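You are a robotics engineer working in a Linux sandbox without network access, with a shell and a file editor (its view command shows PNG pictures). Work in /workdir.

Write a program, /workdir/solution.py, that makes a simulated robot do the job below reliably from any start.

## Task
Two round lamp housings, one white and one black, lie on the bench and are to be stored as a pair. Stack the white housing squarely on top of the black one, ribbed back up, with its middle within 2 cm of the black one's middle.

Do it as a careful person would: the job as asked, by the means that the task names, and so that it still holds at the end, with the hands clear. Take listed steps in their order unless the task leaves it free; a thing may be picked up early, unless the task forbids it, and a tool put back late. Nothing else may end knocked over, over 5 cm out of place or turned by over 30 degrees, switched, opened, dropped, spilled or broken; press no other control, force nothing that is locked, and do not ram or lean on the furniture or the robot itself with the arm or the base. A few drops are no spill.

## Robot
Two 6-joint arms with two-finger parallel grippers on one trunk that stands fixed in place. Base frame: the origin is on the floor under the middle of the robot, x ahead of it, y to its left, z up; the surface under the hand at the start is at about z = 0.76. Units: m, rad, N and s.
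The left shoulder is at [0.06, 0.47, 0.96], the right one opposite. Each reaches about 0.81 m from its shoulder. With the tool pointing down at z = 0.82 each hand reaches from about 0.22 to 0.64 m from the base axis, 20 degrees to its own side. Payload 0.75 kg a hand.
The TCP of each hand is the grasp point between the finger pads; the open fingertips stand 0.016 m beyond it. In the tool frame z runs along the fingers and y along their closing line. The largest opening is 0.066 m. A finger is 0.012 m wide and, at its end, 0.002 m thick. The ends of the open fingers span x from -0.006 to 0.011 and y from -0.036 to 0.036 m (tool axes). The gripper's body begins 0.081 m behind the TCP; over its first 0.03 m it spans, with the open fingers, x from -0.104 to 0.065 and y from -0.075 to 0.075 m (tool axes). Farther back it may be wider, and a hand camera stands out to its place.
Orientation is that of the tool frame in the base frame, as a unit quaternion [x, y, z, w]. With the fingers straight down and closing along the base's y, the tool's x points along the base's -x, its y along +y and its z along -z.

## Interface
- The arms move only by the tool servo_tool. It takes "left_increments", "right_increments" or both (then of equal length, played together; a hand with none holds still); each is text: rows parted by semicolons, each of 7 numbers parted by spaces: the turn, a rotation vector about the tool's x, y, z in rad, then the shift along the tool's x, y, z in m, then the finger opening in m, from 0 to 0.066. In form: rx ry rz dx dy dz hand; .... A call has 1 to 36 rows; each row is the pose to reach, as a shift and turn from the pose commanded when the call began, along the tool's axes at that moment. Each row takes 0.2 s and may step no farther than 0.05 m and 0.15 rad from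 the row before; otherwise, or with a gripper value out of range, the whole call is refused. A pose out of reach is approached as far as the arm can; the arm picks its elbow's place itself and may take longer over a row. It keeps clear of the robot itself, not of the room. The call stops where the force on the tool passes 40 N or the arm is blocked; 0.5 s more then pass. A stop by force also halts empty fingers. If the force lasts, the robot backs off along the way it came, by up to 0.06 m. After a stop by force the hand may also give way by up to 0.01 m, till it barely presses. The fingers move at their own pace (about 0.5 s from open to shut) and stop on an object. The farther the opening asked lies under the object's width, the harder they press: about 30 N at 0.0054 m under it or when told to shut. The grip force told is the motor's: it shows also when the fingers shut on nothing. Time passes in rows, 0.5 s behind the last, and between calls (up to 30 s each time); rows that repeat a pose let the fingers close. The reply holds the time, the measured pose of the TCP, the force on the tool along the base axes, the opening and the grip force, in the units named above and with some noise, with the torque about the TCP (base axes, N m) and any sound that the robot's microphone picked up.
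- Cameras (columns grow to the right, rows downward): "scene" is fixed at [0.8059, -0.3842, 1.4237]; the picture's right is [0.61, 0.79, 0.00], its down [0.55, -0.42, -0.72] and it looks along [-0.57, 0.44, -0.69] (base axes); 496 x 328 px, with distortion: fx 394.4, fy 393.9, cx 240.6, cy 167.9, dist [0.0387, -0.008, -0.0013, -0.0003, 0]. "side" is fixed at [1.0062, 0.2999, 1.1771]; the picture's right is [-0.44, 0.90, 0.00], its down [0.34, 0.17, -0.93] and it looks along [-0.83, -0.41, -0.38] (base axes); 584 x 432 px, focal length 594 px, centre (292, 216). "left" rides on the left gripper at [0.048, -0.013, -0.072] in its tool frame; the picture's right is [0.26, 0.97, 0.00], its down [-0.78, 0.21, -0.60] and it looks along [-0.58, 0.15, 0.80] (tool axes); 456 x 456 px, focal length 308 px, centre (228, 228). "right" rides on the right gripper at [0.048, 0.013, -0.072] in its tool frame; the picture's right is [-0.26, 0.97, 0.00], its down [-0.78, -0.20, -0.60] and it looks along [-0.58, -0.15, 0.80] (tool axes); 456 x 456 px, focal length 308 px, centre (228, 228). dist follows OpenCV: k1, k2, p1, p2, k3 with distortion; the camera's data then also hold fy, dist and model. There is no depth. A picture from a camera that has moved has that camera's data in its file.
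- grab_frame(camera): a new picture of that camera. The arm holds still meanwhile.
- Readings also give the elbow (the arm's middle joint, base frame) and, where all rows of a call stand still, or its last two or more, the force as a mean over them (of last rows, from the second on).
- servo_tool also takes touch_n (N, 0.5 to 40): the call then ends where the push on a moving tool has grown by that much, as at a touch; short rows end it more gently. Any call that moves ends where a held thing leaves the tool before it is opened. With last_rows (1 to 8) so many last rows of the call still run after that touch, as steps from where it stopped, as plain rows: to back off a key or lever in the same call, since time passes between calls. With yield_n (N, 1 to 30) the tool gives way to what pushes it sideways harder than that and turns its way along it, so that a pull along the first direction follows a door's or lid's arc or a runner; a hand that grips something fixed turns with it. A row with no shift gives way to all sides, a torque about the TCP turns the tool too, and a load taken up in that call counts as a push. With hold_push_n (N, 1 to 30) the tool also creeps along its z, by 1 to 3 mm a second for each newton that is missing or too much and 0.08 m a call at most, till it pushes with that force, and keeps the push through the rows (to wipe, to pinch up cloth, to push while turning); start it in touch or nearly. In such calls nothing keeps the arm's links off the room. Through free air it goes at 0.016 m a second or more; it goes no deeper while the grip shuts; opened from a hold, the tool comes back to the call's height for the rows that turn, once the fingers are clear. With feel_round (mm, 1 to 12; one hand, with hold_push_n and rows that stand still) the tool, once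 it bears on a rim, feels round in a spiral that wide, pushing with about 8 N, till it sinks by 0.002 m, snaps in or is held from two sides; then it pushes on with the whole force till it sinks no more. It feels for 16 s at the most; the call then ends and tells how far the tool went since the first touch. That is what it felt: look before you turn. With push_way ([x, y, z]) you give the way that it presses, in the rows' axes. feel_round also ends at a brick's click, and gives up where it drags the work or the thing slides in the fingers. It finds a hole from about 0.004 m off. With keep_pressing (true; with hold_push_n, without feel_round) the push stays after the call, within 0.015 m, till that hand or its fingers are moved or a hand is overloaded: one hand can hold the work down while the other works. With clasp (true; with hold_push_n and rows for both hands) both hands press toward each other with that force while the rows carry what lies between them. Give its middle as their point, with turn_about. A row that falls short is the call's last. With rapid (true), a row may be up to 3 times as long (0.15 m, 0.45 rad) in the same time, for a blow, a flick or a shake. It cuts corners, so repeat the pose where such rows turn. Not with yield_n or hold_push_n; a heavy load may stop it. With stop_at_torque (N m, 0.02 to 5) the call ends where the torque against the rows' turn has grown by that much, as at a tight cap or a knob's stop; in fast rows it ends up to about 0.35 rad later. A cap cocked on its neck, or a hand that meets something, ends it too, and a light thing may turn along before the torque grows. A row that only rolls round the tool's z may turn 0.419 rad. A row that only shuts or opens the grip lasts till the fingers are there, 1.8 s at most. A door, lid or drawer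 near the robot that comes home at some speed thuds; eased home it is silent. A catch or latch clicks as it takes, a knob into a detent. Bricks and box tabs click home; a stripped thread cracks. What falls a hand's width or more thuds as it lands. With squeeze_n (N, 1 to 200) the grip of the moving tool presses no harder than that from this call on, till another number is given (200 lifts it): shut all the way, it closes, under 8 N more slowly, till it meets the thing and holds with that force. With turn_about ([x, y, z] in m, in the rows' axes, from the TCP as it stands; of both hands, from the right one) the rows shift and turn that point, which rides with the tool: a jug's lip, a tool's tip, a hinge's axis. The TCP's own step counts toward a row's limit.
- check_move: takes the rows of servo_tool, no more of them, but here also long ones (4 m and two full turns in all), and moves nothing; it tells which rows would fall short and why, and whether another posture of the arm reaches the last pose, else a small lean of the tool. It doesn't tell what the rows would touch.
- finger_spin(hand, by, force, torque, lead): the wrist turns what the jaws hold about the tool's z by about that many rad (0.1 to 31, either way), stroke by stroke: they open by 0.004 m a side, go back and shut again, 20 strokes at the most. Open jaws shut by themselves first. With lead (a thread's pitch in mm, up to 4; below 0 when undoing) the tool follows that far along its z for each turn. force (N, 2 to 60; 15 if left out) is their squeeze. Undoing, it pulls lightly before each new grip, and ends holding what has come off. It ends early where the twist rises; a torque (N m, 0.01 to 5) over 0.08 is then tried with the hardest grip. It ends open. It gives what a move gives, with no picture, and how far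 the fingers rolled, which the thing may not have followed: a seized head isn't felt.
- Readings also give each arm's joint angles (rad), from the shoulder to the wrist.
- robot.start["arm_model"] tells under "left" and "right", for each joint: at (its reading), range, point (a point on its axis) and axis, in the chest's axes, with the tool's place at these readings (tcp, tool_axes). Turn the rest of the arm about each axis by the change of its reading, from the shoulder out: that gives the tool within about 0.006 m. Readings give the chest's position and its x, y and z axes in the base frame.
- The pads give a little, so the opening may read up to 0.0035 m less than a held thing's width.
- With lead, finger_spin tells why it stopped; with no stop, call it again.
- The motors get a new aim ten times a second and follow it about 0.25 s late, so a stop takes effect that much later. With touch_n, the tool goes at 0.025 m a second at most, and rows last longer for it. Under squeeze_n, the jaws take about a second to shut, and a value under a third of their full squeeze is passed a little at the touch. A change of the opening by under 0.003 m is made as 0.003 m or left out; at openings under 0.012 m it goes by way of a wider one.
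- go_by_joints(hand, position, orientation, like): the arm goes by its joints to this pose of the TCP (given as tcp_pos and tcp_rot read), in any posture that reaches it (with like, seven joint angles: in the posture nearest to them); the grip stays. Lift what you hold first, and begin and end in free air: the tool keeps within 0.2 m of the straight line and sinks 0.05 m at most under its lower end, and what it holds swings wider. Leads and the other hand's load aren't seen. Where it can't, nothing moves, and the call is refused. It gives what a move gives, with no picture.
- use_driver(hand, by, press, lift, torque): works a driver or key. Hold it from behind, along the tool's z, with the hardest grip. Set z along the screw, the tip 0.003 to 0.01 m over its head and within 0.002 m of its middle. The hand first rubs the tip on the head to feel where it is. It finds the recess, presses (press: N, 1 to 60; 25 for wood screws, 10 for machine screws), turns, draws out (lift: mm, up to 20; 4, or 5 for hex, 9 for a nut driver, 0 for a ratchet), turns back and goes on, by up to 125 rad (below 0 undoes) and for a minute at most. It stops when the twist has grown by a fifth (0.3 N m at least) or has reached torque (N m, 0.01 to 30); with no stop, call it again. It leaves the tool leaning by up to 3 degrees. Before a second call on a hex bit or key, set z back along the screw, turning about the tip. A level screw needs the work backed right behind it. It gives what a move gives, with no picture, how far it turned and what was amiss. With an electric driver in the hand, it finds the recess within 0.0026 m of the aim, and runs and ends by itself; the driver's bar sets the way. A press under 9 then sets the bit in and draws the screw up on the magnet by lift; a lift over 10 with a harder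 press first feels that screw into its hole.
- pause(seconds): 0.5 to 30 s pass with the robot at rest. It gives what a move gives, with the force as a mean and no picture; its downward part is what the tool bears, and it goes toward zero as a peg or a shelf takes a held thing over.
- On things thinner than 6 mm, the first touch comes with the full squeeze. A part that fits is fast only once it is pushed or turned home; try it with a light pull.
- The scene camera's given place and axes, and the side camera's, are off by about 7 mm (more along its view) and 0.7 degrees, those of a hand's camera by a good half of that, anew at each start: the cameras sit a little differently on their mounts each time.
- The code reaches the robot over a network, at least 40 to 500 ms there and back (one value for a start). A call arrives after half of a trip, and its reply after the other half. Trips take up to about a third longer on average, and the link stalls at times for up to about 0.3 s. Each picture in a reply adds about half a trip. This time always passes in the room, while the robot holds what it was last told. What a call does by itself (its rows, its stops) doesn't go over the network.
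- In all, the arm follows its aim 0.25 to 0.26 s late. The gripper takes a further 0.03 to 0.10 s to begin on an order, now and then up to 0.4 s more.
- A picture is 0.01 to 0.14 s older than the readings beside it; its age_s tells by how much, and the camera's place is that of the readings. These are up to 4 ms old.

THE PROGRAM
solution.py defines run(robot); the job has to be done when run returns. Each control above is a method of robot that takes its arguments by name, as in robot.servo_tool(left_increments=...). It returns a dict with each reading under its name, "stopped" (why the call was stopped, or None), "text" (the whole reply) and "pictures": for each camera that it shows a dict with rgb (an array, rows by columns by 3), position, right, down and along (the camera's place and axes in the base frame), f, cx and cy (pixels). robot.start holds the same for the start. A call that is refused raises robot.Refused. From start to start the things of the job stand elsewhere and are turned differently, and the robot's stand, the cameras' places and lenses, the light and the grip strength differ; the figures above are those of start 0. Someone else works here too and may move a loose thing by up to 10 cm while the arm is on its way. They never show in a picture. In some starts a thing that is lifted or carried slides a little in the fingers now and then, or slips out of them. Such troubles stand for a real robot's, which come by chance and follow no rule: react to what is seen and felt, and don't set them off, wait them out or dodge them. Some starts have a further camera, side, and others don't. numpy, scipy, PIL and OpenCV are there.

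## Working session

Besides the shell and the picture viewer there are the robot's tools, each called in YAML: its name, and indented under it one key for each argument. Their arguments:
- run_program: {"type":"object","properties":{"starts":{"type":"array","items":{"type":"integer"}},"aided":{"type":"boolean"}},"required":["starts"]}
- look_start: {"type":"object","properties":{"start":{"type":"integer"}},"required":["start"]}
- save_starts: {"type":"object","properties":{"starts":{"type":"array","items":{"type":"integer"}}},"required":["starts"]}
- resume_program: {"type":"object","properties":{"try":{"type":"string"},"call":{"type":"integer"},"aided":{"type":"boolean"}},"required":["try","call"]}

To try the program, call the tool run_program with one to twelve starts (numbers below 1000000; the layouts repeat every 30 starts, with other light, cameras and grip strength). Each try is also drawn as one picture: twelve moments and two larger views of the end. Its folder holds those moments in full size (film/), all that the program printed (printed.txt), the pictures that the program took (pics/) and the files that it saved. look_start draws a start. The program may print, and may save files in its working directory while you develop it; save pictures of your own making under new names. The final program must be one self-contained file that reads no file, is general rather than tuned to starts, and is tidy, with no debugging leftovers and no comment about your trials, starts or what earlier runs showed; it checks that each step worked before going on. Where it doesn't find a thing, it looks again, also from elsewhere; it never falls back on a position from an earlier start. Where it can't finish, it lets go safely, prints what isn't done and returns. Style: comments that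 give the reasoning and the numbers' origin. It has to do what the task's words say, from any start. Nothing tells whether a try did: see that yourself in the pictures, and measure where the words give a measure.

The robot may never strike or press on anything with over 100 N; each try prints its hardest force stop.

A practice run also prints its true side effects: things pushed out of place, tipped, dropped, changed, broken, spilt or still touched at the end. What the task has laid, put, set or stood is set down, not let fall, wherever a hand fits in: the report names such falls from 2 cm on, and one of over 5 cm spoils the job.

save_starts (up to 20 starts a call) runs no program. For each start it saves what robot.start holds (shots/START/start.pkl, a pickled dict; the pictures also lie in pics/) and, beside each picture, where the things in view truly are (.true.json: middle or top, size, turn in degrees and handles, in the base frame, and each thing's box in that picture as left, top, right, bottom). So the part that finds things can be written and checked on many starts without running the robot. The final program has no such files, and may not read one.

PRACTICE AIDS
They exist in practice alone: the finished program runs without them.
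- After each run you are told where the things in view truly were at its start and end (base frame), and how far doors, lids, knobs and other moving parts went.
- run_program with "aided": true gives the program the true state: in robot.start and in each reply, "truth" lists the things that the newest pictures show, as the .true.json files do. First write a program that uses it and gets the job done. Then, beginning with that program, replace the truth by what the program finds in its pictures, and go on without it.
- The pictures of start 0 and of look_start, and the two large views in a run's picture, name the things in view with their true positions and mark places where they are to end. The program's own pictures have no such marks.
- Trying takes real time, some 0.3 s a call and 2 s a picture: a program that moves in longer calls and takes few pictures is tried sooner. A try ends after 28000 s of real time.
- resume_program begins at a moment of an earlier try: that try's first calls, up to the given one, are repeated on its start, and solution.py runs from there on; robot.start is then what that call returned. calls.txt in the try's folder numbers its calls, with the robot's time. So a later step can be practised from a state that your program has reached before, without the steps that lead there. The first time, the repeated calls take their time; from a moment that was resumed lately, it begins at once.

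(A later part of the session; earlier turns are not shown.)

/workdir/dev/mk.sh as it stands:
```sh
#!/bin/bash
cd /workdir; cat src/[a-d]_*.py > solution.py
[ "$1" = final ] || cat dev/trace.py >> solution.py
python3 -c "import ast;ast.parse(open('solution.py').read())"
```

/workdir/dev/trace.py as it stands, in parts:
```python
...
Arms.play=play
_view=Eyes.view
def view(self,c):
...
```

run_program:
  starts: [2,3,22,23,5,8,13,4,7]
  aided: true

```text
start 2: the program crashed; ended at 0 s after 1 calls; force stops 0; side effects: none; picture: runs/038_start2/film.png
truly, at the start (base frame, m): downlight housing middle [0.468, 0.422, 0.781], turned 140.0 degrees; downlight housing middle [0.367, -0.106, 0.78], turned 95.0 degrees; spring clip middle [0.359, -0.027, 0.783], turned to -0.0 degrees (shut 0.0, open 145.0); spring clip middle [0.529, 0.371, 0.783], turned to -0.0 degrees (shut 0.0, open 145.0); spring clip middle [0.408, 0.473, 0.785], turned to -0.0 degrees (shut 0.0, open 145.0); spring clip middle [0.375, -0.185, 0.783], turned to -0.0 degrees (shut 0.0, open 145.0)
truly, at the end (base frame, m): downlight housing middle [0.468, 0.422, 0.781], turned 140.0 degrees; downlight housing middle [0.367, -0.106, 0.78], turned 95.0 degrees; spring clip middle [0.359, -0.027, 0.783], turned to -0.0 degrees (shut 0.0, open 145.0); spring clip middle [0.529, 0.371, 0.783], turned to -0.0 degrees (shut 0.0, open 145.0); spring clip middle [0.408, 0.473, 0.785], turned to -0.0 degrees (shut 0.0, open 145.0); spring clip middle [0.375, -0.185, 0.783], turned to -0.0 degrees (shut 0.0, open 145.0)
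truly, parts that move: spring clip turns from 0 (shut) to 145 (open) degrees: -0 at the start, -0 to -0 on the way, -0 at the end; spring clip turns from 0 (shut) to 145 (open) degrees: -0 at the start, -0 to -0 on the way, -0 at the end; spring clip turns from 0 (shut) to 145 (open) degrees: -0 at the start, -0 to -0 on the way, -0 at the end; spring clip turns from 0 (shut) to 145 (open) degrees: -0 at the start, -0 to -0 on the way, -0 at the end
TEST over left
Traceback (most recent call last):
  File "solution.py", line 1304, in run
    def run(robot): _run(_R(robot))
                    ~~~~^^^^^^^^^^^
  File "solution.py", line 1185, in run
    job.survey()
    ~~~~~~~~~~^^
  File "solution.py", line 879, in survey
    if self.look_round():
       ~~~~~~~~~~~~~~~^^
  File "solution.py", line 1255, in g
    r=f(self,*a,**k); _p(' ',name,fmt(self,r,a)); return r
  File "solution.py", line 891, in look_round
    view = self.eyes.view(camera)
  File "solution.py", line 1233, in view
    m=self.mounts.get(c); v=_view(self,c); v.name='%s#%d'%(c,_N[0])
                            ~~~~~^^^^^^^^
  File "solution.py", line 715, in view
    self.casts[camera] = colour_cast(view)
                         ~~~~~~~~~~~^^^^^^
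  File "solution.py", line 471, in colour_cast
    match = find(view, colour, level(BENCH))
  File "solution.py", line 451, in find
    matches.append(fit(view, colour, pose))
                   ~~~^^^^^^^^^^^^^^^^^^^^
  File "solution.py", line 1239, in fit
    r=_fit(v,col,g,**k); _p('  fit',v.name,col,'None from '+_d(g) if r is None else _d(r.pose)+' %d/%d dbt %.0f'%(r.confirmed(),r.shown,r.doubt*1000)); return r
                                    ^^^^^^
AttributeError: 'View' object has no attribute 'name'. Did you mean: 'frame'?

start 3: the program crashed; ended at 1 s after 1 calls; force stops 0; side effects: none; picture: runs/038_start3/film.png
truly, at the start (base frame, m): downlight housing middle [0.518, 0.222, 0.781], turned 140.0 degrees; downlight housing middle [0.464, -0.082, 0.78], turned -59.0 degrees; spring clip middle [0.458, 0.273, 0.785], turned to -0.0 degrees (shut 0.0, open 145.0); spring clip middle [0.423, -0.014, 0.783], turned to -0.0 degrees (shut 0.0, open 145.0); spring clip middle [0.505, -0.15, 0.783], turned to -0.0 degrees (shut 0.0, open 145.0); spring clip middle [0.579, 0.171, 0.783], turned to -0.0 degrees (shut 0.0, open 145.0)
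truly, at the end (base frame, m): downlight housing middle [0.518, 0.222, 0.781], turned 140.0 degrees; downlight housing middle [0.464, -0.082, 0.78], turned -59.0 degrees; spring clip middle [0.458, 0.273, 0.785], turned to -0.0 degrees (shut 0.0, open 145.0); spring clip middle [0.423, -0.014, 0.783], turned to -0.0 degrees (shut 0.0, open 145.0); spring clip middle [0.505, -0.15, 0.783], turned to -0.0 degrees (shut 0.0, open 145.0); spring clip middle [0.579, 0.171, 0.783], turned to -0.0 degrees (shut 0.0, open 145.0)
truly, parts that move: spring clip turns from 0 (shut) to 145 (open) degrees: -0 at the start, -0 to -0 on the way, -0 at the end; spring clip turns from 0 (shut) to 145 (open) degrees: -0 at the start, -0 to -0 on the way, -0 at the end; spring clip turns from 0 (shut) to 145 (open) degrees: -0 at the start, -0 to -0 on the way, -0 at the end; spring clip turns from 0 (shut) to 145 (open) degrees: -0 at the start, -0 to -0 on the way, -0 at the end
TEST over right
Traceback (most recent call last):
  File "solution.py", line 1304, in run
    def run(robot): _run(_R(robot))
                    ~~~~^^^^^^^^^^^
  File "solution.py", line 1185, in run
    job.survey()
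    ~~~~~~~~~~^^
  File "solution.py", line 879, in survey
    if self.look_round():
       ~~~~~~~~~~~~~~~^^
  File "solution.py", line 1255, in g
    r=f(self,*a,**k); _p(' ',name,fmt(self,r,a)); return r
  File "solution.py", line 891, in look_round
    view = self.eyes.view(camera)
  File "solution.py", line 1233, in view
    m=self.mounts.get(c); v=_view(self,c); v.name='%s#%d'%(c,_N[0])
                            ~~~~~^^^^^^^^
  File "solution.py", line 715, in view
    self.casts[camera] = colour_cast(view)
                         ~~~~~~~~~~~^^^^^^
  File "solution.py", line 471, in colour_cast
    match = find(view, colour, level(BENCH))
  File "solution.py", line 451, in find
    matches.append(fit(view, colour, pose))
                   ~~~^^^^^^^^^^^^^^^^^^^^
  File "solution.py", line 1239, in fit
    r=_fit(v,col,g,**k); _p('  fit',v.name,col,'None from '+_d(g) if r is None else _d(r.pose)+' %d/%d dbt %.0f'%(r.confirmed(),r.shown,r.doubt*1000)); return r
                                    ^^^^^^
AttributeError: 'View' object has no attribute 'name'. Did you mean: 'frame'?

start 22: the program crashed; ended at 0 s after 1 calls; force stops 0; side effects: none; picture: runs/038_start22/film.png
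truly, at the start (base frame, m): downlight housing middle [0.568, 0.172, 0.781], turned 140.0 degrees; downlight housing middle [0.433, -0.193, 0.78], turned 138.0 degrees; spring clip middle [0.374, -0.14, 0.783], turned to -0.0 degrees (shut 0.0, open 145.0); spring clip middle [0.492, -0.246, 0.783], turned to -0.0 degrees (shut 0.0, open 145.0); spring clip middle [0.508, 0.223, 0.785], turned to -0.0 degrees (shut 0.0, open 145.0); spring clip middle [0.629, 0.121, 0.783], turned to -0.0 degrees (shut 0.0, open 145.0)
truly, at the end (base frame, m): downlight housing middle [0.568, 0.172, 0.781], turned 140.0 degrees; downlight housing middle [0.433, -0.193, 0.78], turned 138.0 degrees; spring clip middle [0.374, -0.14, 0.783], turned to -0.0 degrees (shut 0.0, open 145.0); spring clip middle [0.492, -0.246, 0.783], turned to -0.0 degrees (shut 0.0, open 145.0); spring clip middle [0.508, 0.223, 0.785], turned to -0.0 degrees (shut 0.0, open 145.0); spring clip middle [0.629, 0.121, 0.783], turned to -0.0 degrees (shut 0.0, open 145.0)
truly, parts that move: spring clip turns from 0 (shut) to 145 (open) degrees: -0 at the start, -0 to -0 on the way, -0 at the end; spring clip turns from 0 (shut) to 145 (open) degrees: -0 at the start, -0 to -0 on the way, -0 at the end; spring clip turns from 0 (shut) to 145 (open) degrees: -0 at the start, -0 to -0 on the way, -0 at the end; spring clip turns from 0 (shut) to 145 (open) degrees: -0 at the start, -0 to -0 on the way, -0 at the end
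TEST over right
Traceback (most recent call last):
  File "solution.py", line 1304, in run
    def run(robot): _run(_R(robot))
                    ~~~~^^^^^^^^^^^
  File "solution.py", line 1185, in run
    job.survey()
    ~~~~~~~~~~^^
  File "solution.py", line 879, in survey
    if self.look_round():
       ~~~~~~~~~~~~~~~^^
  File "solution.py", line 1255, in g
    r=f(self,*a,**k); _p(' ',name,fmt(self,r,a)); return r
  File "solution.py", line 891, in look_round
    view = self.eyes.view(camera)
  File "solution.py", line 1233, in view
    m=self.mounts.get(c); v=_view(self,c); v.name='%s#%d'%(c,_N[0])
                            ~~~~~^^^^^^^^
  File "solution.py", line 715, in view
    self.casts[camera] = colour_cast(view)
                         ~~~~~~~~~~~^^^^^^
  File "solution.py", line 471, in colour_cast
    match = find(view, colour, level(BENCH))
  File "solution.py", line 451, in find
    matches.append(fit(view, colour, pose))
                   ~~~^^^^^^^^^^^^^^^^^^^^
  File "solution.py", line 1239, in fit
    r=_fit(v,col,g,**k); _p('  fit',v.name,col,'None from '+_d(g) if r is None else _d(r.pose)+' %d/%d dbt %.0f'%(r.confirmed(),r.shown,r.doubt*1000)); return r
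                                    ^^^^^^
AttributeError: 'View' object has no attribute 'name'. Did you mean: 'frame'?

start 23: the program crashed; ended at 0 s after 1 calls; force stops 0; side effects: none; picture: runs/038_start23/film.png
truly, at the start (base frame, m): downlight housing middle [0.518, 0.172, 0.781], turned 140.0 degrees; downlight housing middle [0.469, -0.138, 0.78], turned -67.0 degrees; spring clip middle [0.438, -0.065, 0.783], turned to -0.0 degrees (shut 0.0, open 145.0); spring clip middle [0.5, -0.211, 0.783], turned to -0.0 degrees (shut 0.0, open 145.0); spring clip middle [0.458, 0.223, 0.785], turned to -0.0 degrees (shut 0.0, open 145.0); spring clip middle [0.579, 0.121, 0.783], turned to -0.0 degrees (shut 0.0, open 145.0)
truly, at the end (base frame, m): downlight housing middle [0.518, 0.172, 0.781], turned 140.0 degrees; downlight housing middle [0.469, -0.138, 0.78], turned -67.0 degrees; spring clip middle [0.438, -0.065, 0.783], turned to -0.0 degrees (shut 0.0, open 145.0); spring clip middle [0.5, -0.211, 0.783], turned to -0.0 degrees (shut 0.0, open 145.0); spring clip middle [0.458, 0.223, 0.785], turned to -0.0 degrees (shut 0.0, open 145.0); spring clip middle [0.579, 0.121, 0.783], turned to -0.0 degrees (shut 0.0, open 145.0)
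truly, parts that move: spring clip turns from 0 (shut) to 145 (open) degrees: -0 at the start, -0 to -0 on the way, -0 at the end; spring clip turns from 0 (shut) to 145 (open) degrees: -0 at the start, -0 to -0 on the way, -0 at the end; spring clip turns from 0 (shut) to 145 (open) degrees: -0 at the start, -0 to -0 on the way, -0 at the end; spring clip turns from 0 (shut) to 145 (open) degrees: -0 at the start, -0 to -0 on the way, -0 at the end
TEST over left
Traceback (most recent call last):
  File "solution.py", line 1304, in run
    def run(robot): _run(_R(robot))
                    ~~~~^^^^^^^^^^^
  File "solution.py", line 1185, in run
    job.survey()
    ~~~~~~~~~~^^
  File "solution.py", line 879, in survey
    if self.look_round():
       ~~~~~~~~~~~~~~~^^
  File "solution.py", line 1255, in g
    r=f(self,*a,**k); _p(' ',name,fmt(self,r,a)); return r
  File "solution.py", line 891, in look_round
    view = self.eyes.view(camera)
  File "solution.py", line 1233, in view
    m=self.mounts.get(c); v=_view(self,c); v.name='%s#%d'%(c,_N[0])
                            ~~~~~^^^^^^^^
  File "solution.py", line 715, in view
    self.casts[camera] = colour_cast(view)
                         ~~~~~~~~~~~^^^^^^
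  File "solution.py", line 471, in colour_cast
    match = find(view, colour, level(BENCH))
  File "solution.py", line 451, in find
    matches.append(fit(view, colour, pose))
                   ~~~^^^^^^^^^^^^^^^^^^^^
  File "solution.py", line 1239, in fit
    r=_fit(v,col,g,**k); _p('  fit',v.name,col,'None from '+_d(g) if r is None else _d(r.pose)+' %d/%d dbt %.0f'%(r.confirmed(),r.shown,r.doubt*1000)); return r
                                    ^^^^^^
AttributeError: 'View' object has no attribute 'name'. Did you mean: 'frame'?

start 5: the program crashed; ended at 0 s after 1 calls; force stops 0; side effects: none; picture: runs/038_start5/film.png
truly, at the start (base frame, m): downlight housing middle [0.468, 0.172, 0.781], turned 140.0 degrees; downlight housing middle [0.322, -0.139, 0.78], turned -82.0 degrees; spring clip middle [0.311, -0.061, 0.783], turned to -0.0 degrees (shut 0.0, open 145.0); spring clip middle [0.333, -0.217, 0.783], turned to -0.0 degrees (shut 0.0, open 145.0); spring clip middle [0.408, 0.223, 0.785], turned to -0.0 degrees (shut 0.0, open 145.0); spring clip middle [0.529, 0.121, 0.783], turned to -0.0 degrees (shut 0.0, open 145.0)
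truly, at the end (base frame, m): downlight housing middle [0.468, 0.172, 0.781], turned 140.0 degrees; downlight housing middle [0.322, -0.139, 0.78], turned -82.0 degrees; spring clip middle [0.311, -0.061, 0.783], turned to -0.0 degrees (shut 0.0, open 145.0); spring clip middle [0.333, -0.217, 0.783], turned to -0.0 degrees (shut 0.0, open 145.0); spring clip middle [0.408, 0.223, 0.785], turned to -0.0 degrees (shut 0.0, open 145.0); spring clip middle [0.529, 0.121, 0.783], turned to -0.0 degrees (shut 0.0, open 145.0)
truly, parts that move: spring clip turns from 0 (shut) to 145 (open) degrees: -0 at the start, -0 to -0 on the way, -0 at the end; spring clip turns from 0 (shut) to 145 (open) degrees: -0 at the start, -0 to -0 on the way, -0 at the end; spring clip turns from 0 (shut) to 145 (open) degrees: -0 at the start, -0 to -0 on the way, -0 at the end; spring clip turns from 0 (shut) to 145 (open) degrees: -0 at the start, -0 to -0 on the way, -0 at the end
TEST under left
Traceback (most recent call last):
  File "solution.py", line 1304, in run
    def run(robot): _run(_R(robot))
                    ~~~~^^^^^^^^^^^
  File "solution.py", line 1185, in run
    job.survey()
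    ~~~~~~~~~~^^
  File "solution.py", line 879, in survey
    if self.look_round():
       ~~~~~~~~~~~~~~~^^
  File "solution.py", line 1255, in g
    r=f(self,*a,**k); _p(' ',name,fmt(self,r,a)); return r
  File "solution.py", line 891, in look_round
    view = self.eyes.view(camera)
  File "solution.py", line 1233, in view
    m=self.mounts.get(c); v=_view(self,c); v.name='%s#%d'%(c,_N[0])
                            ~~~~~^^^^^^^^
  File "solution.py", line 715, in view
    self.casts[camera] = colour_cast(view)
                         ~~~~~~~~~~~^^^^^^
  File "solution.py", line 471, in colour_cast
    match = find(view, colour, level(BENCH))
  File "solution.py", line 451, in find
    matches.append(fit(view, colour, pose))
                   ~~~^^^^^^^^^^^^^^^^^^^^
  File "solution.py", line 1239, in fit
    r=_fit(v,col,g,**k); _p('  fit',v.name,col,'None from '+_d(g) if r is None else _d(r.pose)+' %d/%d dbt %.0f'%(r.confirmed(),r.shown,r.doubt*1000)); return r
                                    ^^^^^^
AttributeError: 'View' object has no attribute 'name'. Did you mean: 'frame'?

start 8: the program crashed; ended at 0 s after 1 calls; force stops 0; side effects: none; picture: runs/038_start8/film.png
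truly, at the start (base frame, m): downlight housing middle [0.468, 0.322, 0.781], turned 140.0 degrees; downlight housing middle [0.37, -0.048, 0.78], turned -118.0 degrees; spring clip middle [0.333, -0.118, 0.783], turned to -0.0 degrees (shut 0.0, open 145.0); spring clip middle [0.407, 0.022, 0.783], turned to -0.0 degrees (shut 0.0, open 145.0); spring clip middle [0.408, 0.373, 0.785], turned to -0.0 degrees (shut 0.0, open 145.0); spring clip middle [0.529, 0.271, 0.783], turned to -0.0 degrees (shut 0.0, open 145.0)
truly, at the end (base frame, m): downlight housing middle [0.468, 0.322, 0.781], turned 140.0 degrees; downlight housing middle [0.37, -0.048, 0.78], turned -118.0 degrees; spring clip middle [0.333, -0.118, 0.783], turned to -0.0 degrees (shut 0.0, open 145.0); spring clip middle [0.407, 0.022, 0.783], turned to -0.0 degrees (shut 0.0, open 145.0); spring clip middle [0.408, 0.373, 0.785], turned to -0.0 degrees (shut 0.0, open 145.0); spring clip middle [0.529, 0.271, 0.783], turned to -0.0 degrees (shut 0.0, open 145.0)
truly, parts that move: spring clip turns from 0 (shut) to 145 (open) degrees: -0 at the start, -0 to -0 on the way, -0 at the end; spring clip turns from 0 (shut) to 145 (open) degrees: -0 at the start, -0 to -0 on the way, -0 at the end; spring clip turns from 0 (shut) to 145 (open) degrees: -0 at the start, -0 to -0 on the way, -0 at the end; spring clip turns from 0 (shut) to 145 (open) degrees: -0 at the start, -0 to -0 on the way, -0 at the end
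TEST under right
Traceback (most recent call last):
  File "solution.py", line 1304, in run
    def run(robot): _run(_R(robot))
                    ~~~~^^^^^^^^^^^
  File "solution.py", line 1185, in run
    job.survey()
    ~~~~~~~~~~^^
  File "solution.py", line 879, in survey
    if self.look_round():
       ~~~~~~~~~~~~~~~^^
  File "solution.py", line 1255, in g
    r=f(self,*a,**k); _p(' ',name,fmt(self,r,a)); return r
  File "solution.py", line 891, in look_round
    view = self.eyes.view(camera)
  File "solution.py", line 1233, in view
    m=self.mounts.get(c); v=_view(self,c); v.name='%s#%d'%(c,_N[0])
                            ~~~~~^^^^^^^^
  File "solution.py", line 715, in view
    self.casts[camera] = colour_cast(view)
                         ~~~~~~~~~~~^^^^^^
  File "solution.py", line 471, in colour_cast
    match = find(view, colour, level(BENCH))
  File "solution.py", line 451, in find
    matches.append(fit(view, colour, pose))
                   ~~~^^^^^^^^^^^^^^^^^^^^
  File "solution.py", line 1239, in fit
    r=_fit(v,col,g,**k); _p('  fit',v.name,col,'None from '+_d(g) if r is None else _d(r.pose)+' %d/%d dbt %.0f'%(r.confirmed(),r.shown,r.doubt*1000)); return r
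                                    ^^^^^^
AttributeError: 'View' object has no attribute 'name'. Did you mean: 'frame'?

start 13: the program crashed; ended at 0 s after 1 calls; force stops 0; side effects: none; picture: runs/038_start13/film.png
truly, at the start (base frame, m): downlight housing middle [0.568, 0.222, 0.781], turned 140.0 degrees; downlight housing middle [0.446, -0.106, 0.78], turned 98.0 degrees; spring clip middle [0.457, -0.184, 0.783], turned to -0.0 degrees (shut 0.0, open 145.0); spring clip middle [0.435, -0.028, 0.783], turned to -0.0 degrees (shut 0.0, open 145.0)
truly, at the end (base frame, m): downlight housing middle [0.568, 0.222, 0.781], turned 140.0 degrees; downlight housing middle [0.446, -0.106, 0.78], turned 98.0 degrees; spring clip middle [0.457, -0.184, 0.783], turned to -0.0 degrees (shut 0.0, open 145.0); spring clip middle [0.435, -0.028, 0.783], turned to -0.0 degrees (shut 0.0, open 145.0)
truly, parts that move: spring clip turns from 0 (shut) to 145 (open) degrees: -0 at the start, -0 to -0 on the way, -0 at the end; spring clip turns from 0 (shut) to 145 (open) degrees: -0 at the start, -0 to -0 on the way, -0 at the end
TEST grain right
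Traceback (most recent call last):
  File "solution.py", line 1304, in run
    def run(robot): _run(_R(robot))
                    ~~~~^^^^^^^^^^^
  File "solution.py", line 1185, in run
    job.survey()
    ~~~~~~~~~~^^
  File "solution.py", line 879, in survey
    if self.look_round():
       ~~~~~~~~~~~~~~~^^
  File "solution.py", line 1255, in g
    r=f(self,*a,**k); _p(' ',name,fmt(self,r,a)); return r
  File "solution.py", line 891, in look_round
    view = self.eyes.view(camera)
  File "solution.py", line 1233, in view
    m=self.mounts.get(c); v=_view(self,c); v.name='%s#%d'%(c,_N[0])
                            ~~~~~^^^^^^^^
  File "solution.py", line 715, in view
    self.casts[camera] = colour_cast(view)
                         ~~~~~~~~~~~^^^^^^
  File "solution.py", line 471, in colour_cast
    match = find(view, colour, level(BENCH))
  File "solution.py", line 451, in find
    matches.append(fit(view, colour, pose))
                   ~~~^^^^^^^^^^^^^^^^^^^^
  File "solution.py", line 1239, in fit
    r=_fit(v,col,g,**k); _p('  fit',v.name,col,'None from '+_d(g) if r is None else _d(r.pose)+' %d/%d dbt %.0f'%(r.confirmed(),r.shown,r.doubt*1000)); return r
                                    ^^^^^^
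AttributeError: 'View' object has no attribute 'name'. Did you mean: 'frame'?

start 4: the program crashed; ended at 0 s after 1 calls; force stops 0; side effects: none; picture: runs/038_start4/film.png
truly, at the start (base frame, m): downlight housing middle [0.518, 0.172, 0.781], turned 140.0 degrees; downlight housing middle [0.465, -0.178, 0.78], turned -47.0 degrees; spring clip middle [0.458, 0.223, 0.785], turned to -0.0 degrees (shut 0.0, open 145.0); spring clip middle [0.579, 0.121, 0.783], turned to -0.0 degrees (shut 0.0, open 145.0); spring clip middle [0.411, -0.12, 0.783], turned to -0.0 degrees (shut 0.0, open 145.0); spring clip middle [0.519, -0.236, 0.783], turned to -0.0 degrees (shut 0.0, open 145.0)
truly, at the end (base frame, m): downlight housing middle [0.518, 0.172, 0.781], turned 140.0 degrees; downlight housing middle [0.465, -0.178, 0.78], turned -47.0 degrees; spring clip middle [0.458, 0.223, 0.785], turned to -0.0 degrees (shut 0.0, open 145.0); spring clip middle [0.579, 0.121, 0.783], turned to -0.0 degrees (shut 0.0, open 145.0); spring clip middle [0.411, -0.12, 0.783], turned to -0.0 degrees (shut 0.0, open 145.0); spring clip middle [0.519, -0.236, 0.783], turned to -0.0 degrees (shut 0.0, open 145.0)
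truly, parts that move: spring clip turns from 0 (shut) to 145 (open) degrees: -0 at the start, -0 to -0 on the way, -0 at the end; spring clip turns from 0 (shut) to 145 (open) degrees: -0 at the start, -0 to -0 on the way, -0 at the end; spring clip turns from 0 (shut) to 145 (open) degrees: -0 at the start, -0 to -0 on the way, -0 at the end; spring clip turns from 0 (shut) to 145 (open) degrees: -0 at the start, -0 to -0 on the way, -0 at the end
TEST blur both
Traceback (most recent call last):
  File "solution.py", line 1304, in run
    def run(robot): _run(_R(robot))
                    ~~~~^^^^^^^^^^^
  File "solution.py", line 1185, in run
    job.survey()
    ~~~~~~~~~~^^
  File "solution.py", line 879, in survey
    if self.look_round():
       ~~~~~~~~~~~~~~~^^
  File "solution.py", line 1255, in g
    r=f(self,*a,**k); _p(' ',name,fmt(self,r,a)); return r
  File "solution.py", line 891, in look_round
    view = self.eyes.view(camera)
  File "solution.py", line 1233, in view
    m=self.mounts.get(c); v=_view(self,c); v.name='%s#%d'%(c,_N[0])
                            ~~~~~^^^^^^^^
  File "solution.py", line 715, in view
    self.casts[camera] = colour_cast(view)
                         ~~~~~~~~~~~^^^^^^
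  File "solution.py", line 471, in colour_cast
    match = find(view, colour, level(BENCH))
  File "solution.py", line 451, in find
    matches.append(fit(view, colour, pose))
                   ~~~^^^^^^^^^^^^^^^^^^^^
  File "solution.py", line 1239, in fit
    r=_fit(v,col,g,**k); _p('  fit',v.name,col,'None from '+_d(g) if r is None else _d(r.pose)+' %d/%d dbt %.0f'%(r.confirmed(),r.shown,r.doubt*1000)); return r
                                    ^^^^^^
AttributeError: 'View' object has no attribute 'name'. Did you mean: 'frame'?

start 7: the program crashed; ended at 0 s after 1 calls; force stops 0; side effects: none; picture: runs/038_start7/film.png
truly, at the start (base frame, m): downlight housing middle [0.568, 0.172, 0.781], turned 140.0 degrees; downlight housing middle [0.472, -0.17, 0.78], turned 39.0 degrees; spring clip middle [0.41, -0.22, 0.783], turned to -0.0 degrees (shut 0.0, open 145.0); spring clip middle [0.534, -0.121, 0.783], turned to -0.0 degrees (shut 0.0, open 145.0)
truly, at the end (base frame, m): downlight housing middle [0.568, 0.172, 0.781], turned 140.0 degrees; downlight housing middle [0.472, -0.17, 0.78], turned 39.0 degrees; spring clip middle [0.41, -0.22, 0.783], turned to -0.0 degrees (shut 0.0, open 145.0); spring clip middle [0.534, -0.121, 0.783], turned to -0.0 degrees (shut 0.0, open 145.0)
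truly, parts that move: spring clip turns from 0 (shut) to 145 (open) degrees: -0 at the start, -0 to -0 on the way, -0 at the end; spring clip turns from 0 (shut) to 145 (open) degrees: -0 at the start, -0 to -0 on the way, -0 at the end
TEST noside 
Traceback (most recent call last):
  File "solution.py", line 1304, in run
    def run(robot): _run(_R(robot))
                    ~~~~^^^^^^^^^^^
  File "solution.py", line 1185, in run
    job.survey()
    ~~~~~~~~~~^^
  File "solution.py", line 879, in survey
    if self.look_round():
       ~~~~~~~~~~~~~~~^^
  File "solution.py", line 1255, in g
    r=f(self,*a,**k); _p(' ',name,fmt(self,r,a)); return r
  File "solution.py", line 891, in look_round
    view = self.eyes.view(camera)
  File "solution.py", line 1233, in view
    m=self.mounts.get(c); v=_view(self,c); v.name='%s#%d'%(c,_N[0])
                            ~~~~~^^^^^^^^
  File "solution.py", line 715, in view
    self.casts[camera] = colour_cast(view)
                         ~~~~~~~~~~~^^^^^^
  File "solution.py", line 471, in colour_cast
    match = find(view, colour, level(BENCH))
  File "solution.py", line 451, in find
    matches.append(fit(view, colour, pose))
                   ~~~^^^^^^^^^^^^^^^^^^^^
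  File "solution.py", line 1239, in fit
    r=_fit(v,col,g,**k); _p('  fit',v.name,col,'None from '+_d(g) if r is None else _d(r.pose)+' %d/%d dbt %.0f'%(r.confirmed(),r.shown,r.doubt*1000)); return r
                                    ^^^^^^
AttributeError: 'View' object has no attribute 'name'. Did you mean: 'frame'?
```

```bash
cd /workdir && sed -i "s/^_view=Eyes.view/View.name='cal'\n_view=Eyes.view/" dev/trace.py && dev/mk.sh; cat dev/oddcam.py >> solution.py; grep -n "View.name" solution.py
```

```text
1230:View.name='cal'
```

run_program:
  starts: [2,3]
  aided: true

```text
start 2: the program ran to its end; ended at 134 s after 85 calls; force stops 0; side effects: none; picture: runs/039_start2/film.png
truly, at the start (base frame, m): downlight housing middle [0.468, 0.422, 0.781], turned 140.0 degrees; downlight housing middle [0.367, -0.106, 0.78], turned 95.0 degrees; spring clip middle [0.359, -0.027, 0.783], turned to -0.0 degrees (shut 0.0, open 145.0); spring clip middle [0.529, 0.371, 0.783], turned to -0.0 degrees (shut 0.0, open 145.0); spring clip middle [0.408, 0.473, 0.785], turned to -0.0 degrees (shut 0.0, open 145.0); spring clip middle [0.375, -0.185, 0.783], turned to -0.0 degrees (shut 0.0, open 145.0)
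truly, at the end (base frame, m): downlight housing middle [0.367, -0.106, 0.819], turned 144.0 degrees; downlight housing middle [0.367, -0.106, 0.78], turned 95.0 degrees; spring clip middle [0.303, -0.06, 0.822], turned to -0.0 degrees (shut 0.0, open 145.0); spring clip middle [0.431, -0.153, 0.822], turned to -0.0 degrees (shut 0.0, open 145.0); spring clip middle [0.359, -0.027, 0.783], turned to -0.0 degrees (shut 0.0, open 145.0); spring clip middle [0.375, -0.185, 0.783], turned to -0.0 degrees (shut 0.0, open 145.0); polybag middle [0.375, -0.446, 0.76]; polybag middle [0.68, -0.426, 0.76]
truly, parts that move: spring clip turns from 0 (shut) to 145 (open) degrees: -0 at the start, -0 to -0 on the way, -0 at the end; spring clip turns from 0 (shut) to 145 (open) degrees: -0 at the start, -0 to -0 on the way, -0 at the end; spring clip turns from 0 (shut) to 145 (open) degrees: -0 at the start, -0 to -0 on the way, -0 at the end; spring clip turns from 0 (shut) to 145 (open) degrees: -0 at the start, -0 to -0 on the way, -0 at the end; spring clip turns from 0 (shut) to 145 (open) degrees: -0 at the start, -0 to -0 on the way, -0 at the end; spring clip turns from 0 (shut) to 145 (open) degrees: 0.4 at the start, 0.4 to 0.4 on the way, 0.4 at the end; spring clip turns from 0 (shut) to 145 (open) degrees: -0 at the start, -0 to -0 on the way, -0 at the end; spring clip turns from 0 (shut) to 145 (open) degrees: -0 at the start, -0 to -0 on the way, -0 at the end
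TEST over left
The left hand carries the white housing onto the black one.
Done: the white housing lies on the black one, 0 mm off its middle and 0 degrees off level.

start 3: the program ran to its end; ended at 225 s after 141 calls; force stops 0; side effects: none; picture: runs/039_start3/film.png
truly, at the start (base frame, m): downlight housing middle [0.518, 0.222, 0.781], turned 140.0 degrees; downlight housing middle [0.464, -0.082, 0.78], turned -59.0 degrees; spring clip middle [0.458, 0.273, 0.785], turned to -0.0 degrees (shut 0.0, open 145.0); spring clip middle [0.423, -0.014, 0.783], turned to -0.0 degrees (shut 0.0, open 145.0); spring clip middle [0.505, -0.15, 0.783], turned to -0.0 degrees (shut 0.0, open 145.0); spring clip middle [0.579, 0.171, 0.783], turned to -0.0 degrees (shut 0.0, open 145.0)
truly, at the end (base frame, m): downlight housing middle [0.463, -0.08, 0.819], turned 140.0 degrees; downlight housing middle [0.463, -0.08, 0.78], turned -59.0 degrees; spring clip middle [0.402, -0.029, 0.822], turned to -0.0 degrees (shut 0.0, open 145.0); spring clip middle [0.523, -0.131, 0.822], turned to -0.0 degrees (shut 0.0, open 145.0); spring clip middle [0.422, -0.012, 0.783], turned to -0.0 degrees (shut 0.0, open 145.0); spring clip middle [0.504, -0.148, 0.783], turned to -0.0 degrees (shut 0.0, open 145.0); polybag middle [0.425, -0.646, 0.76]
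truly, parts that move: spring clip turns from 0 (shut) to 145 (open) degrees: -0 at the start, -0 to -0 on the way, -0 at the end; spring clip turns from 0 (shut) to 145 (open) degrees: -0 at the start, -0 to -0 on the way, -0 at the end; spring clip turns from 0 (shut) to 145 (open) degrees: -0 at the start, -0 to -0 on the way, -0 at the end; spring clip turns from 0 (shut) to 145 (open) degrees: -0 at the start, -0 to -0 on the way, -0 at the end; spring clip turns from 0 (shut) to 145 (open) degrees: -0 at the start, -0 to -0 on the way, -0 at the end; spring clip turns from 0 (shut) to 145 (open) degrees: -0 at the start, -0 to -0 on the way, -0 at the end; spring clip turns from 0 (shut) to 145 (open) degrees: -0 at the start, -0 to -0 on the way, -0 at the end; spring clip turns from 0 (shut) to 145 (open) degrees: -0 at the start, -0 to -0 on the way, -0 at the end
TEST over right
The left hand carries the white housing onto the black one.
Seating it again, as it lies on the black one 13 mm off its middle and 9 degrees off level.
The left hand carries the white housing onto the black one.
Done: the white housing lies on the black one, 1 mm off its middle and 0 degrees off level.
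```

```bash
cd /workdir && ls && ls dev src && cat dev/mk.sh && wc -l src/*.py dev/final_v3.py && cat src/a_head.py
```

```text
dev
pics
runs
shots
solution.py
src
src_before_tidy
src_v1
src_v2
start0
dev:
base.py
c1.pkl
c1.py
c2.py
c3.pkl
c3.py
c4.py
c4ref.pkl
c4ref0.pkl
c5.py
c6.py
ds.pkl
ds.py
dv.py
e1.py
e2.py
e3.py
e4.py
e5.py
exp1.py
exp2.py
exp3.py
f1.py
f2.py
f3.py
f4.py
f5.py
f6.py
f7.py
final_v1.py
final_v2.py
final_v3.py
fits.pkl
h1.py
h2.py
h3.py
h4.py
hands.png
lay.py
lib2.py
m.png
m214.png
mk.sh
oddcam.py
p1.py
p2.py
p3.py
rels.pkl
rows.pkl
rows2.pkl
s1.py
s10.py
s2.py
s3.py
s4.py
s5.py
s6.py
s7.py
s7.txt
s8.py
s9.py
scenes.png
sides.png
sum.sh
t1.py
t2.py
t3.py
t4.py
t5.py
t6.py
t7.py
t8.py
t9.py
tidy.py
tmp.png
tr.py
trace.py
util.py
v1.py
v2.py
v3.py
v4.py
v5.py
v6.py
vis.py
zoom.png
zoom.py

src:
a_head.py
b_vision.py
c_robot.py
d_job.py
#!/bin/bash
cd /workdir; cat src/[a-d]_*.py > solution.py
[ "$1" = final ] || cat dev/trace.py >> solution.py
python3 -c "import ast;ast.parse(open('solution.py').read())"
   146 src/a_head.py
   382 src/b_vision.py
   191 src/c_robot.py
   483 src/d_job.py
  1202 dev/final_v3.py
  2404 total
"""Stack the white lamp housing squarely on the black one, ribbed back up.

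A housing is 172 mm across and the jaws open to 66 mm, so the only holds that it offers are its
two spring clips, which stand opposite each other. One hand pinches a clip and carries the white
housing low over the bench, while the other one watches from across with its camera. Where no arm
reaches both housings well, one sets the white one down beside the black one for the other.

The arms' readings are off by millimetres and degrees, so the hands are steered by their own
cameras, which share those errors; the fixed cameras mainly tell where to begin. Whatever goes
amiss, the answer is the same: set the housing down, let go, look afresh and plan from what is seen.

Poses are 4 x 4 frames in the base frame. A housing's frame has its origin in the middle of its
foot, z through its ribbed back and x toward a clip. Units: m, rad.
"""
from collections import Counter
from contextlib import suppress

import cv2
import numpy as np
from scipy.optimize import least_squares
from scipy.spatial.transform import Rotation

HANDS = ("left", "right")
UP = np.array([0.0, 0.0, 1.0])
BENCH_Z = 0.76  # given; heights that matter are taken from where the housing lay

# The housing's shape as circles (radius, height), measured in close pictures of it.
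FLANGE_LOW, FLANGE_TOP = (0.086, 0.002), (0.086, 0.0027)
STEP = (0.073, 0.012)
DRUM_TOP = (0.067, 0.035)
BACK_Z = 0.037  # the ribbed back with its middle hole
STACK_Z = 0.0403  # the foot of one housing that stands on another's hinges

# The outline of a finger as its hand's camera sees it (tool frame, y outward from the pad),
# measured in the pictures: the near edge up to the tip, across the tip, back along the far edge.
FINGER = np.array([[0.0169, 0.0205, -0.025], [0.0087, 0.0022, 0.016], [0.0087, -0.0002, 0.016],
                   [-0.001, -0.0002, 0.016], [-0.0208, 0.0052, -0.04]])
FINGERTIP = np.array([0.004, 0.0, 0.016])  # the middle of that tip
# Likewise, a sheet that covers the joint at the finger's root and all that lies outward of it.
KNUCKLE = np.array([[x, y, z] for x, z in ((0.019, -0.03), (-0.03, -0.07)) for y in (0.007, 0.1)])
HAND_CAMERA = np.array([0.048, 0.0, -0.072])  # given; the lowest part of a gripper that leans
OPEN, SHUT = 0.066, 0.0


class Trouble(Exception):
    """A step did not work out, or the bench is not as it was when the step was planned."""


# ---------------------------------------------------------------------------------- geometry

def frame(origin=(0, 0, 0), turn=(0, 0, 0)):
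    """The frame, or array of frames, at these origins, turned by these rotation vectors."""
    origin, turn = np.broadcast_arrays(np.array(origin, float), np.array(turn, float))
    pose = np.zeros(origin.shape[:-1] + (4, 4))
    axes = Rotation.from_rotvec(turn.reshape(-1, 3).copy()).as_matrix()
    pose[..., :3, :3] = axes.reshape(origin.shape + (3,))
    pose[..., :3, 3] = origin
    pose[..., 3, 3] = 1
    return pose


def spin(angle):
    return frame(turn=np.multiply.outer(angle, UP))


def level(xy, height=0.0, yaw=0.0):
    """The frame of a housing held level, with its foot so high over the bench."""
    xy = np.asarray(xy, float)
    z = np.full(xy.shape[:-1] + (1,), BENCH_Z + height)
    return frame(np.concatenate([xy, z], -1)) @ spin(yaw)


def placed(pose, points):
    return np.asarray(points) @ np.swapaxes(pose[..., :3, :3], -1, -2) + pose[..., None, :3, 3]


def xy_of(pose):
    return pose[..., :2, 3]


def yaw_of(pose):
    return np.arctan2(pose[..., 1, 0], pose[..., 0, 0])


def unturned(pose):
    return pose @ spin(-yaw_of(pose))


def lean_of(pose):
    return np.arccos(min(pose[2, 2], 1))


def height_of(pose):
    return pose[2, 3] - BENCH_Z


def length(vectors):
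    return np.linalg.norm(vectors, axis=-1)


def wrap(angle, period=2 * np.pi):
    return (angle + period / 2) % period - period / 2


def increment(start, end):
    """The turn and the shift from one frame to another, along the first one's axes."""
    change = np.linalg.inv(start) @ end
    return np.r_[Rotation.from_matrix(change[:3, :3]).as_rotvec(), change[:3, 3]]


def between(start, end, share):
    turn, shift = np.split(share * increment(start, end), 2)
    return start @ frame(shift, turn)


def circle(radius, height, count):
    angles = np.arange(count) * 2 * np.pi / count
    return np.c_[radius * np.cos(angles), radius * np.sin(angles), np.full(count, height)]


def grid(middle, reach, pitch):
    """Points in the plane, up to `reach` (one number, or one for x and y each) from the middle."""
    xs, ys = (np.arange(-r, r + pitch / 2, pitch) for r in np.broadcast_to(reach, 2))
    return np.stack(np.meshgrid(xs, ys), -1).reshape(-1, 2) + middle


def rim_apart(pose, other):
    """How far the rim of a housing at one pose is from the rim of one at the other, at the most."""
    return length(placed(pose - other, circle(*FLANGE_LOW, 8))).max(-1)


def resting(xy, black_xy, yaw=0.0):
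    """How the white housing lies when let go at xy: on the black one, aslant on it, or beside."""
    away = np.asarray(xy) - black_xy
    apart = np.maximum(length(away), 1e-6)
    on_top = apart < DRUM_TOP[0]
    # Aslant, its outer rim is on the bench and its underside on the edge of the black one's back.
    overlap = FLANGE_TOP[0] - DRUM_TOP[0]
    aslant = ~on_top & (apart < FLANGE_TOP[0] + DRUM_TOP[0])
    slope = np.where(aslant, np.arctan2(STACK_Z, apart + overlap), 0.0)
    height = np.where(on_top, STACK_Z, FLANGE_TOP[0] * np.sin(slope))
    hinge = np.stack([-away[..., 1], away[..., 0], 0 * apart], -1) / apart[..., None]
    origin = np.concatenate([xy, BENCH_Z + height[..., None]], -1)
    return frame(origin, hinge * slope[..., None]) @ spin(yaw)
```

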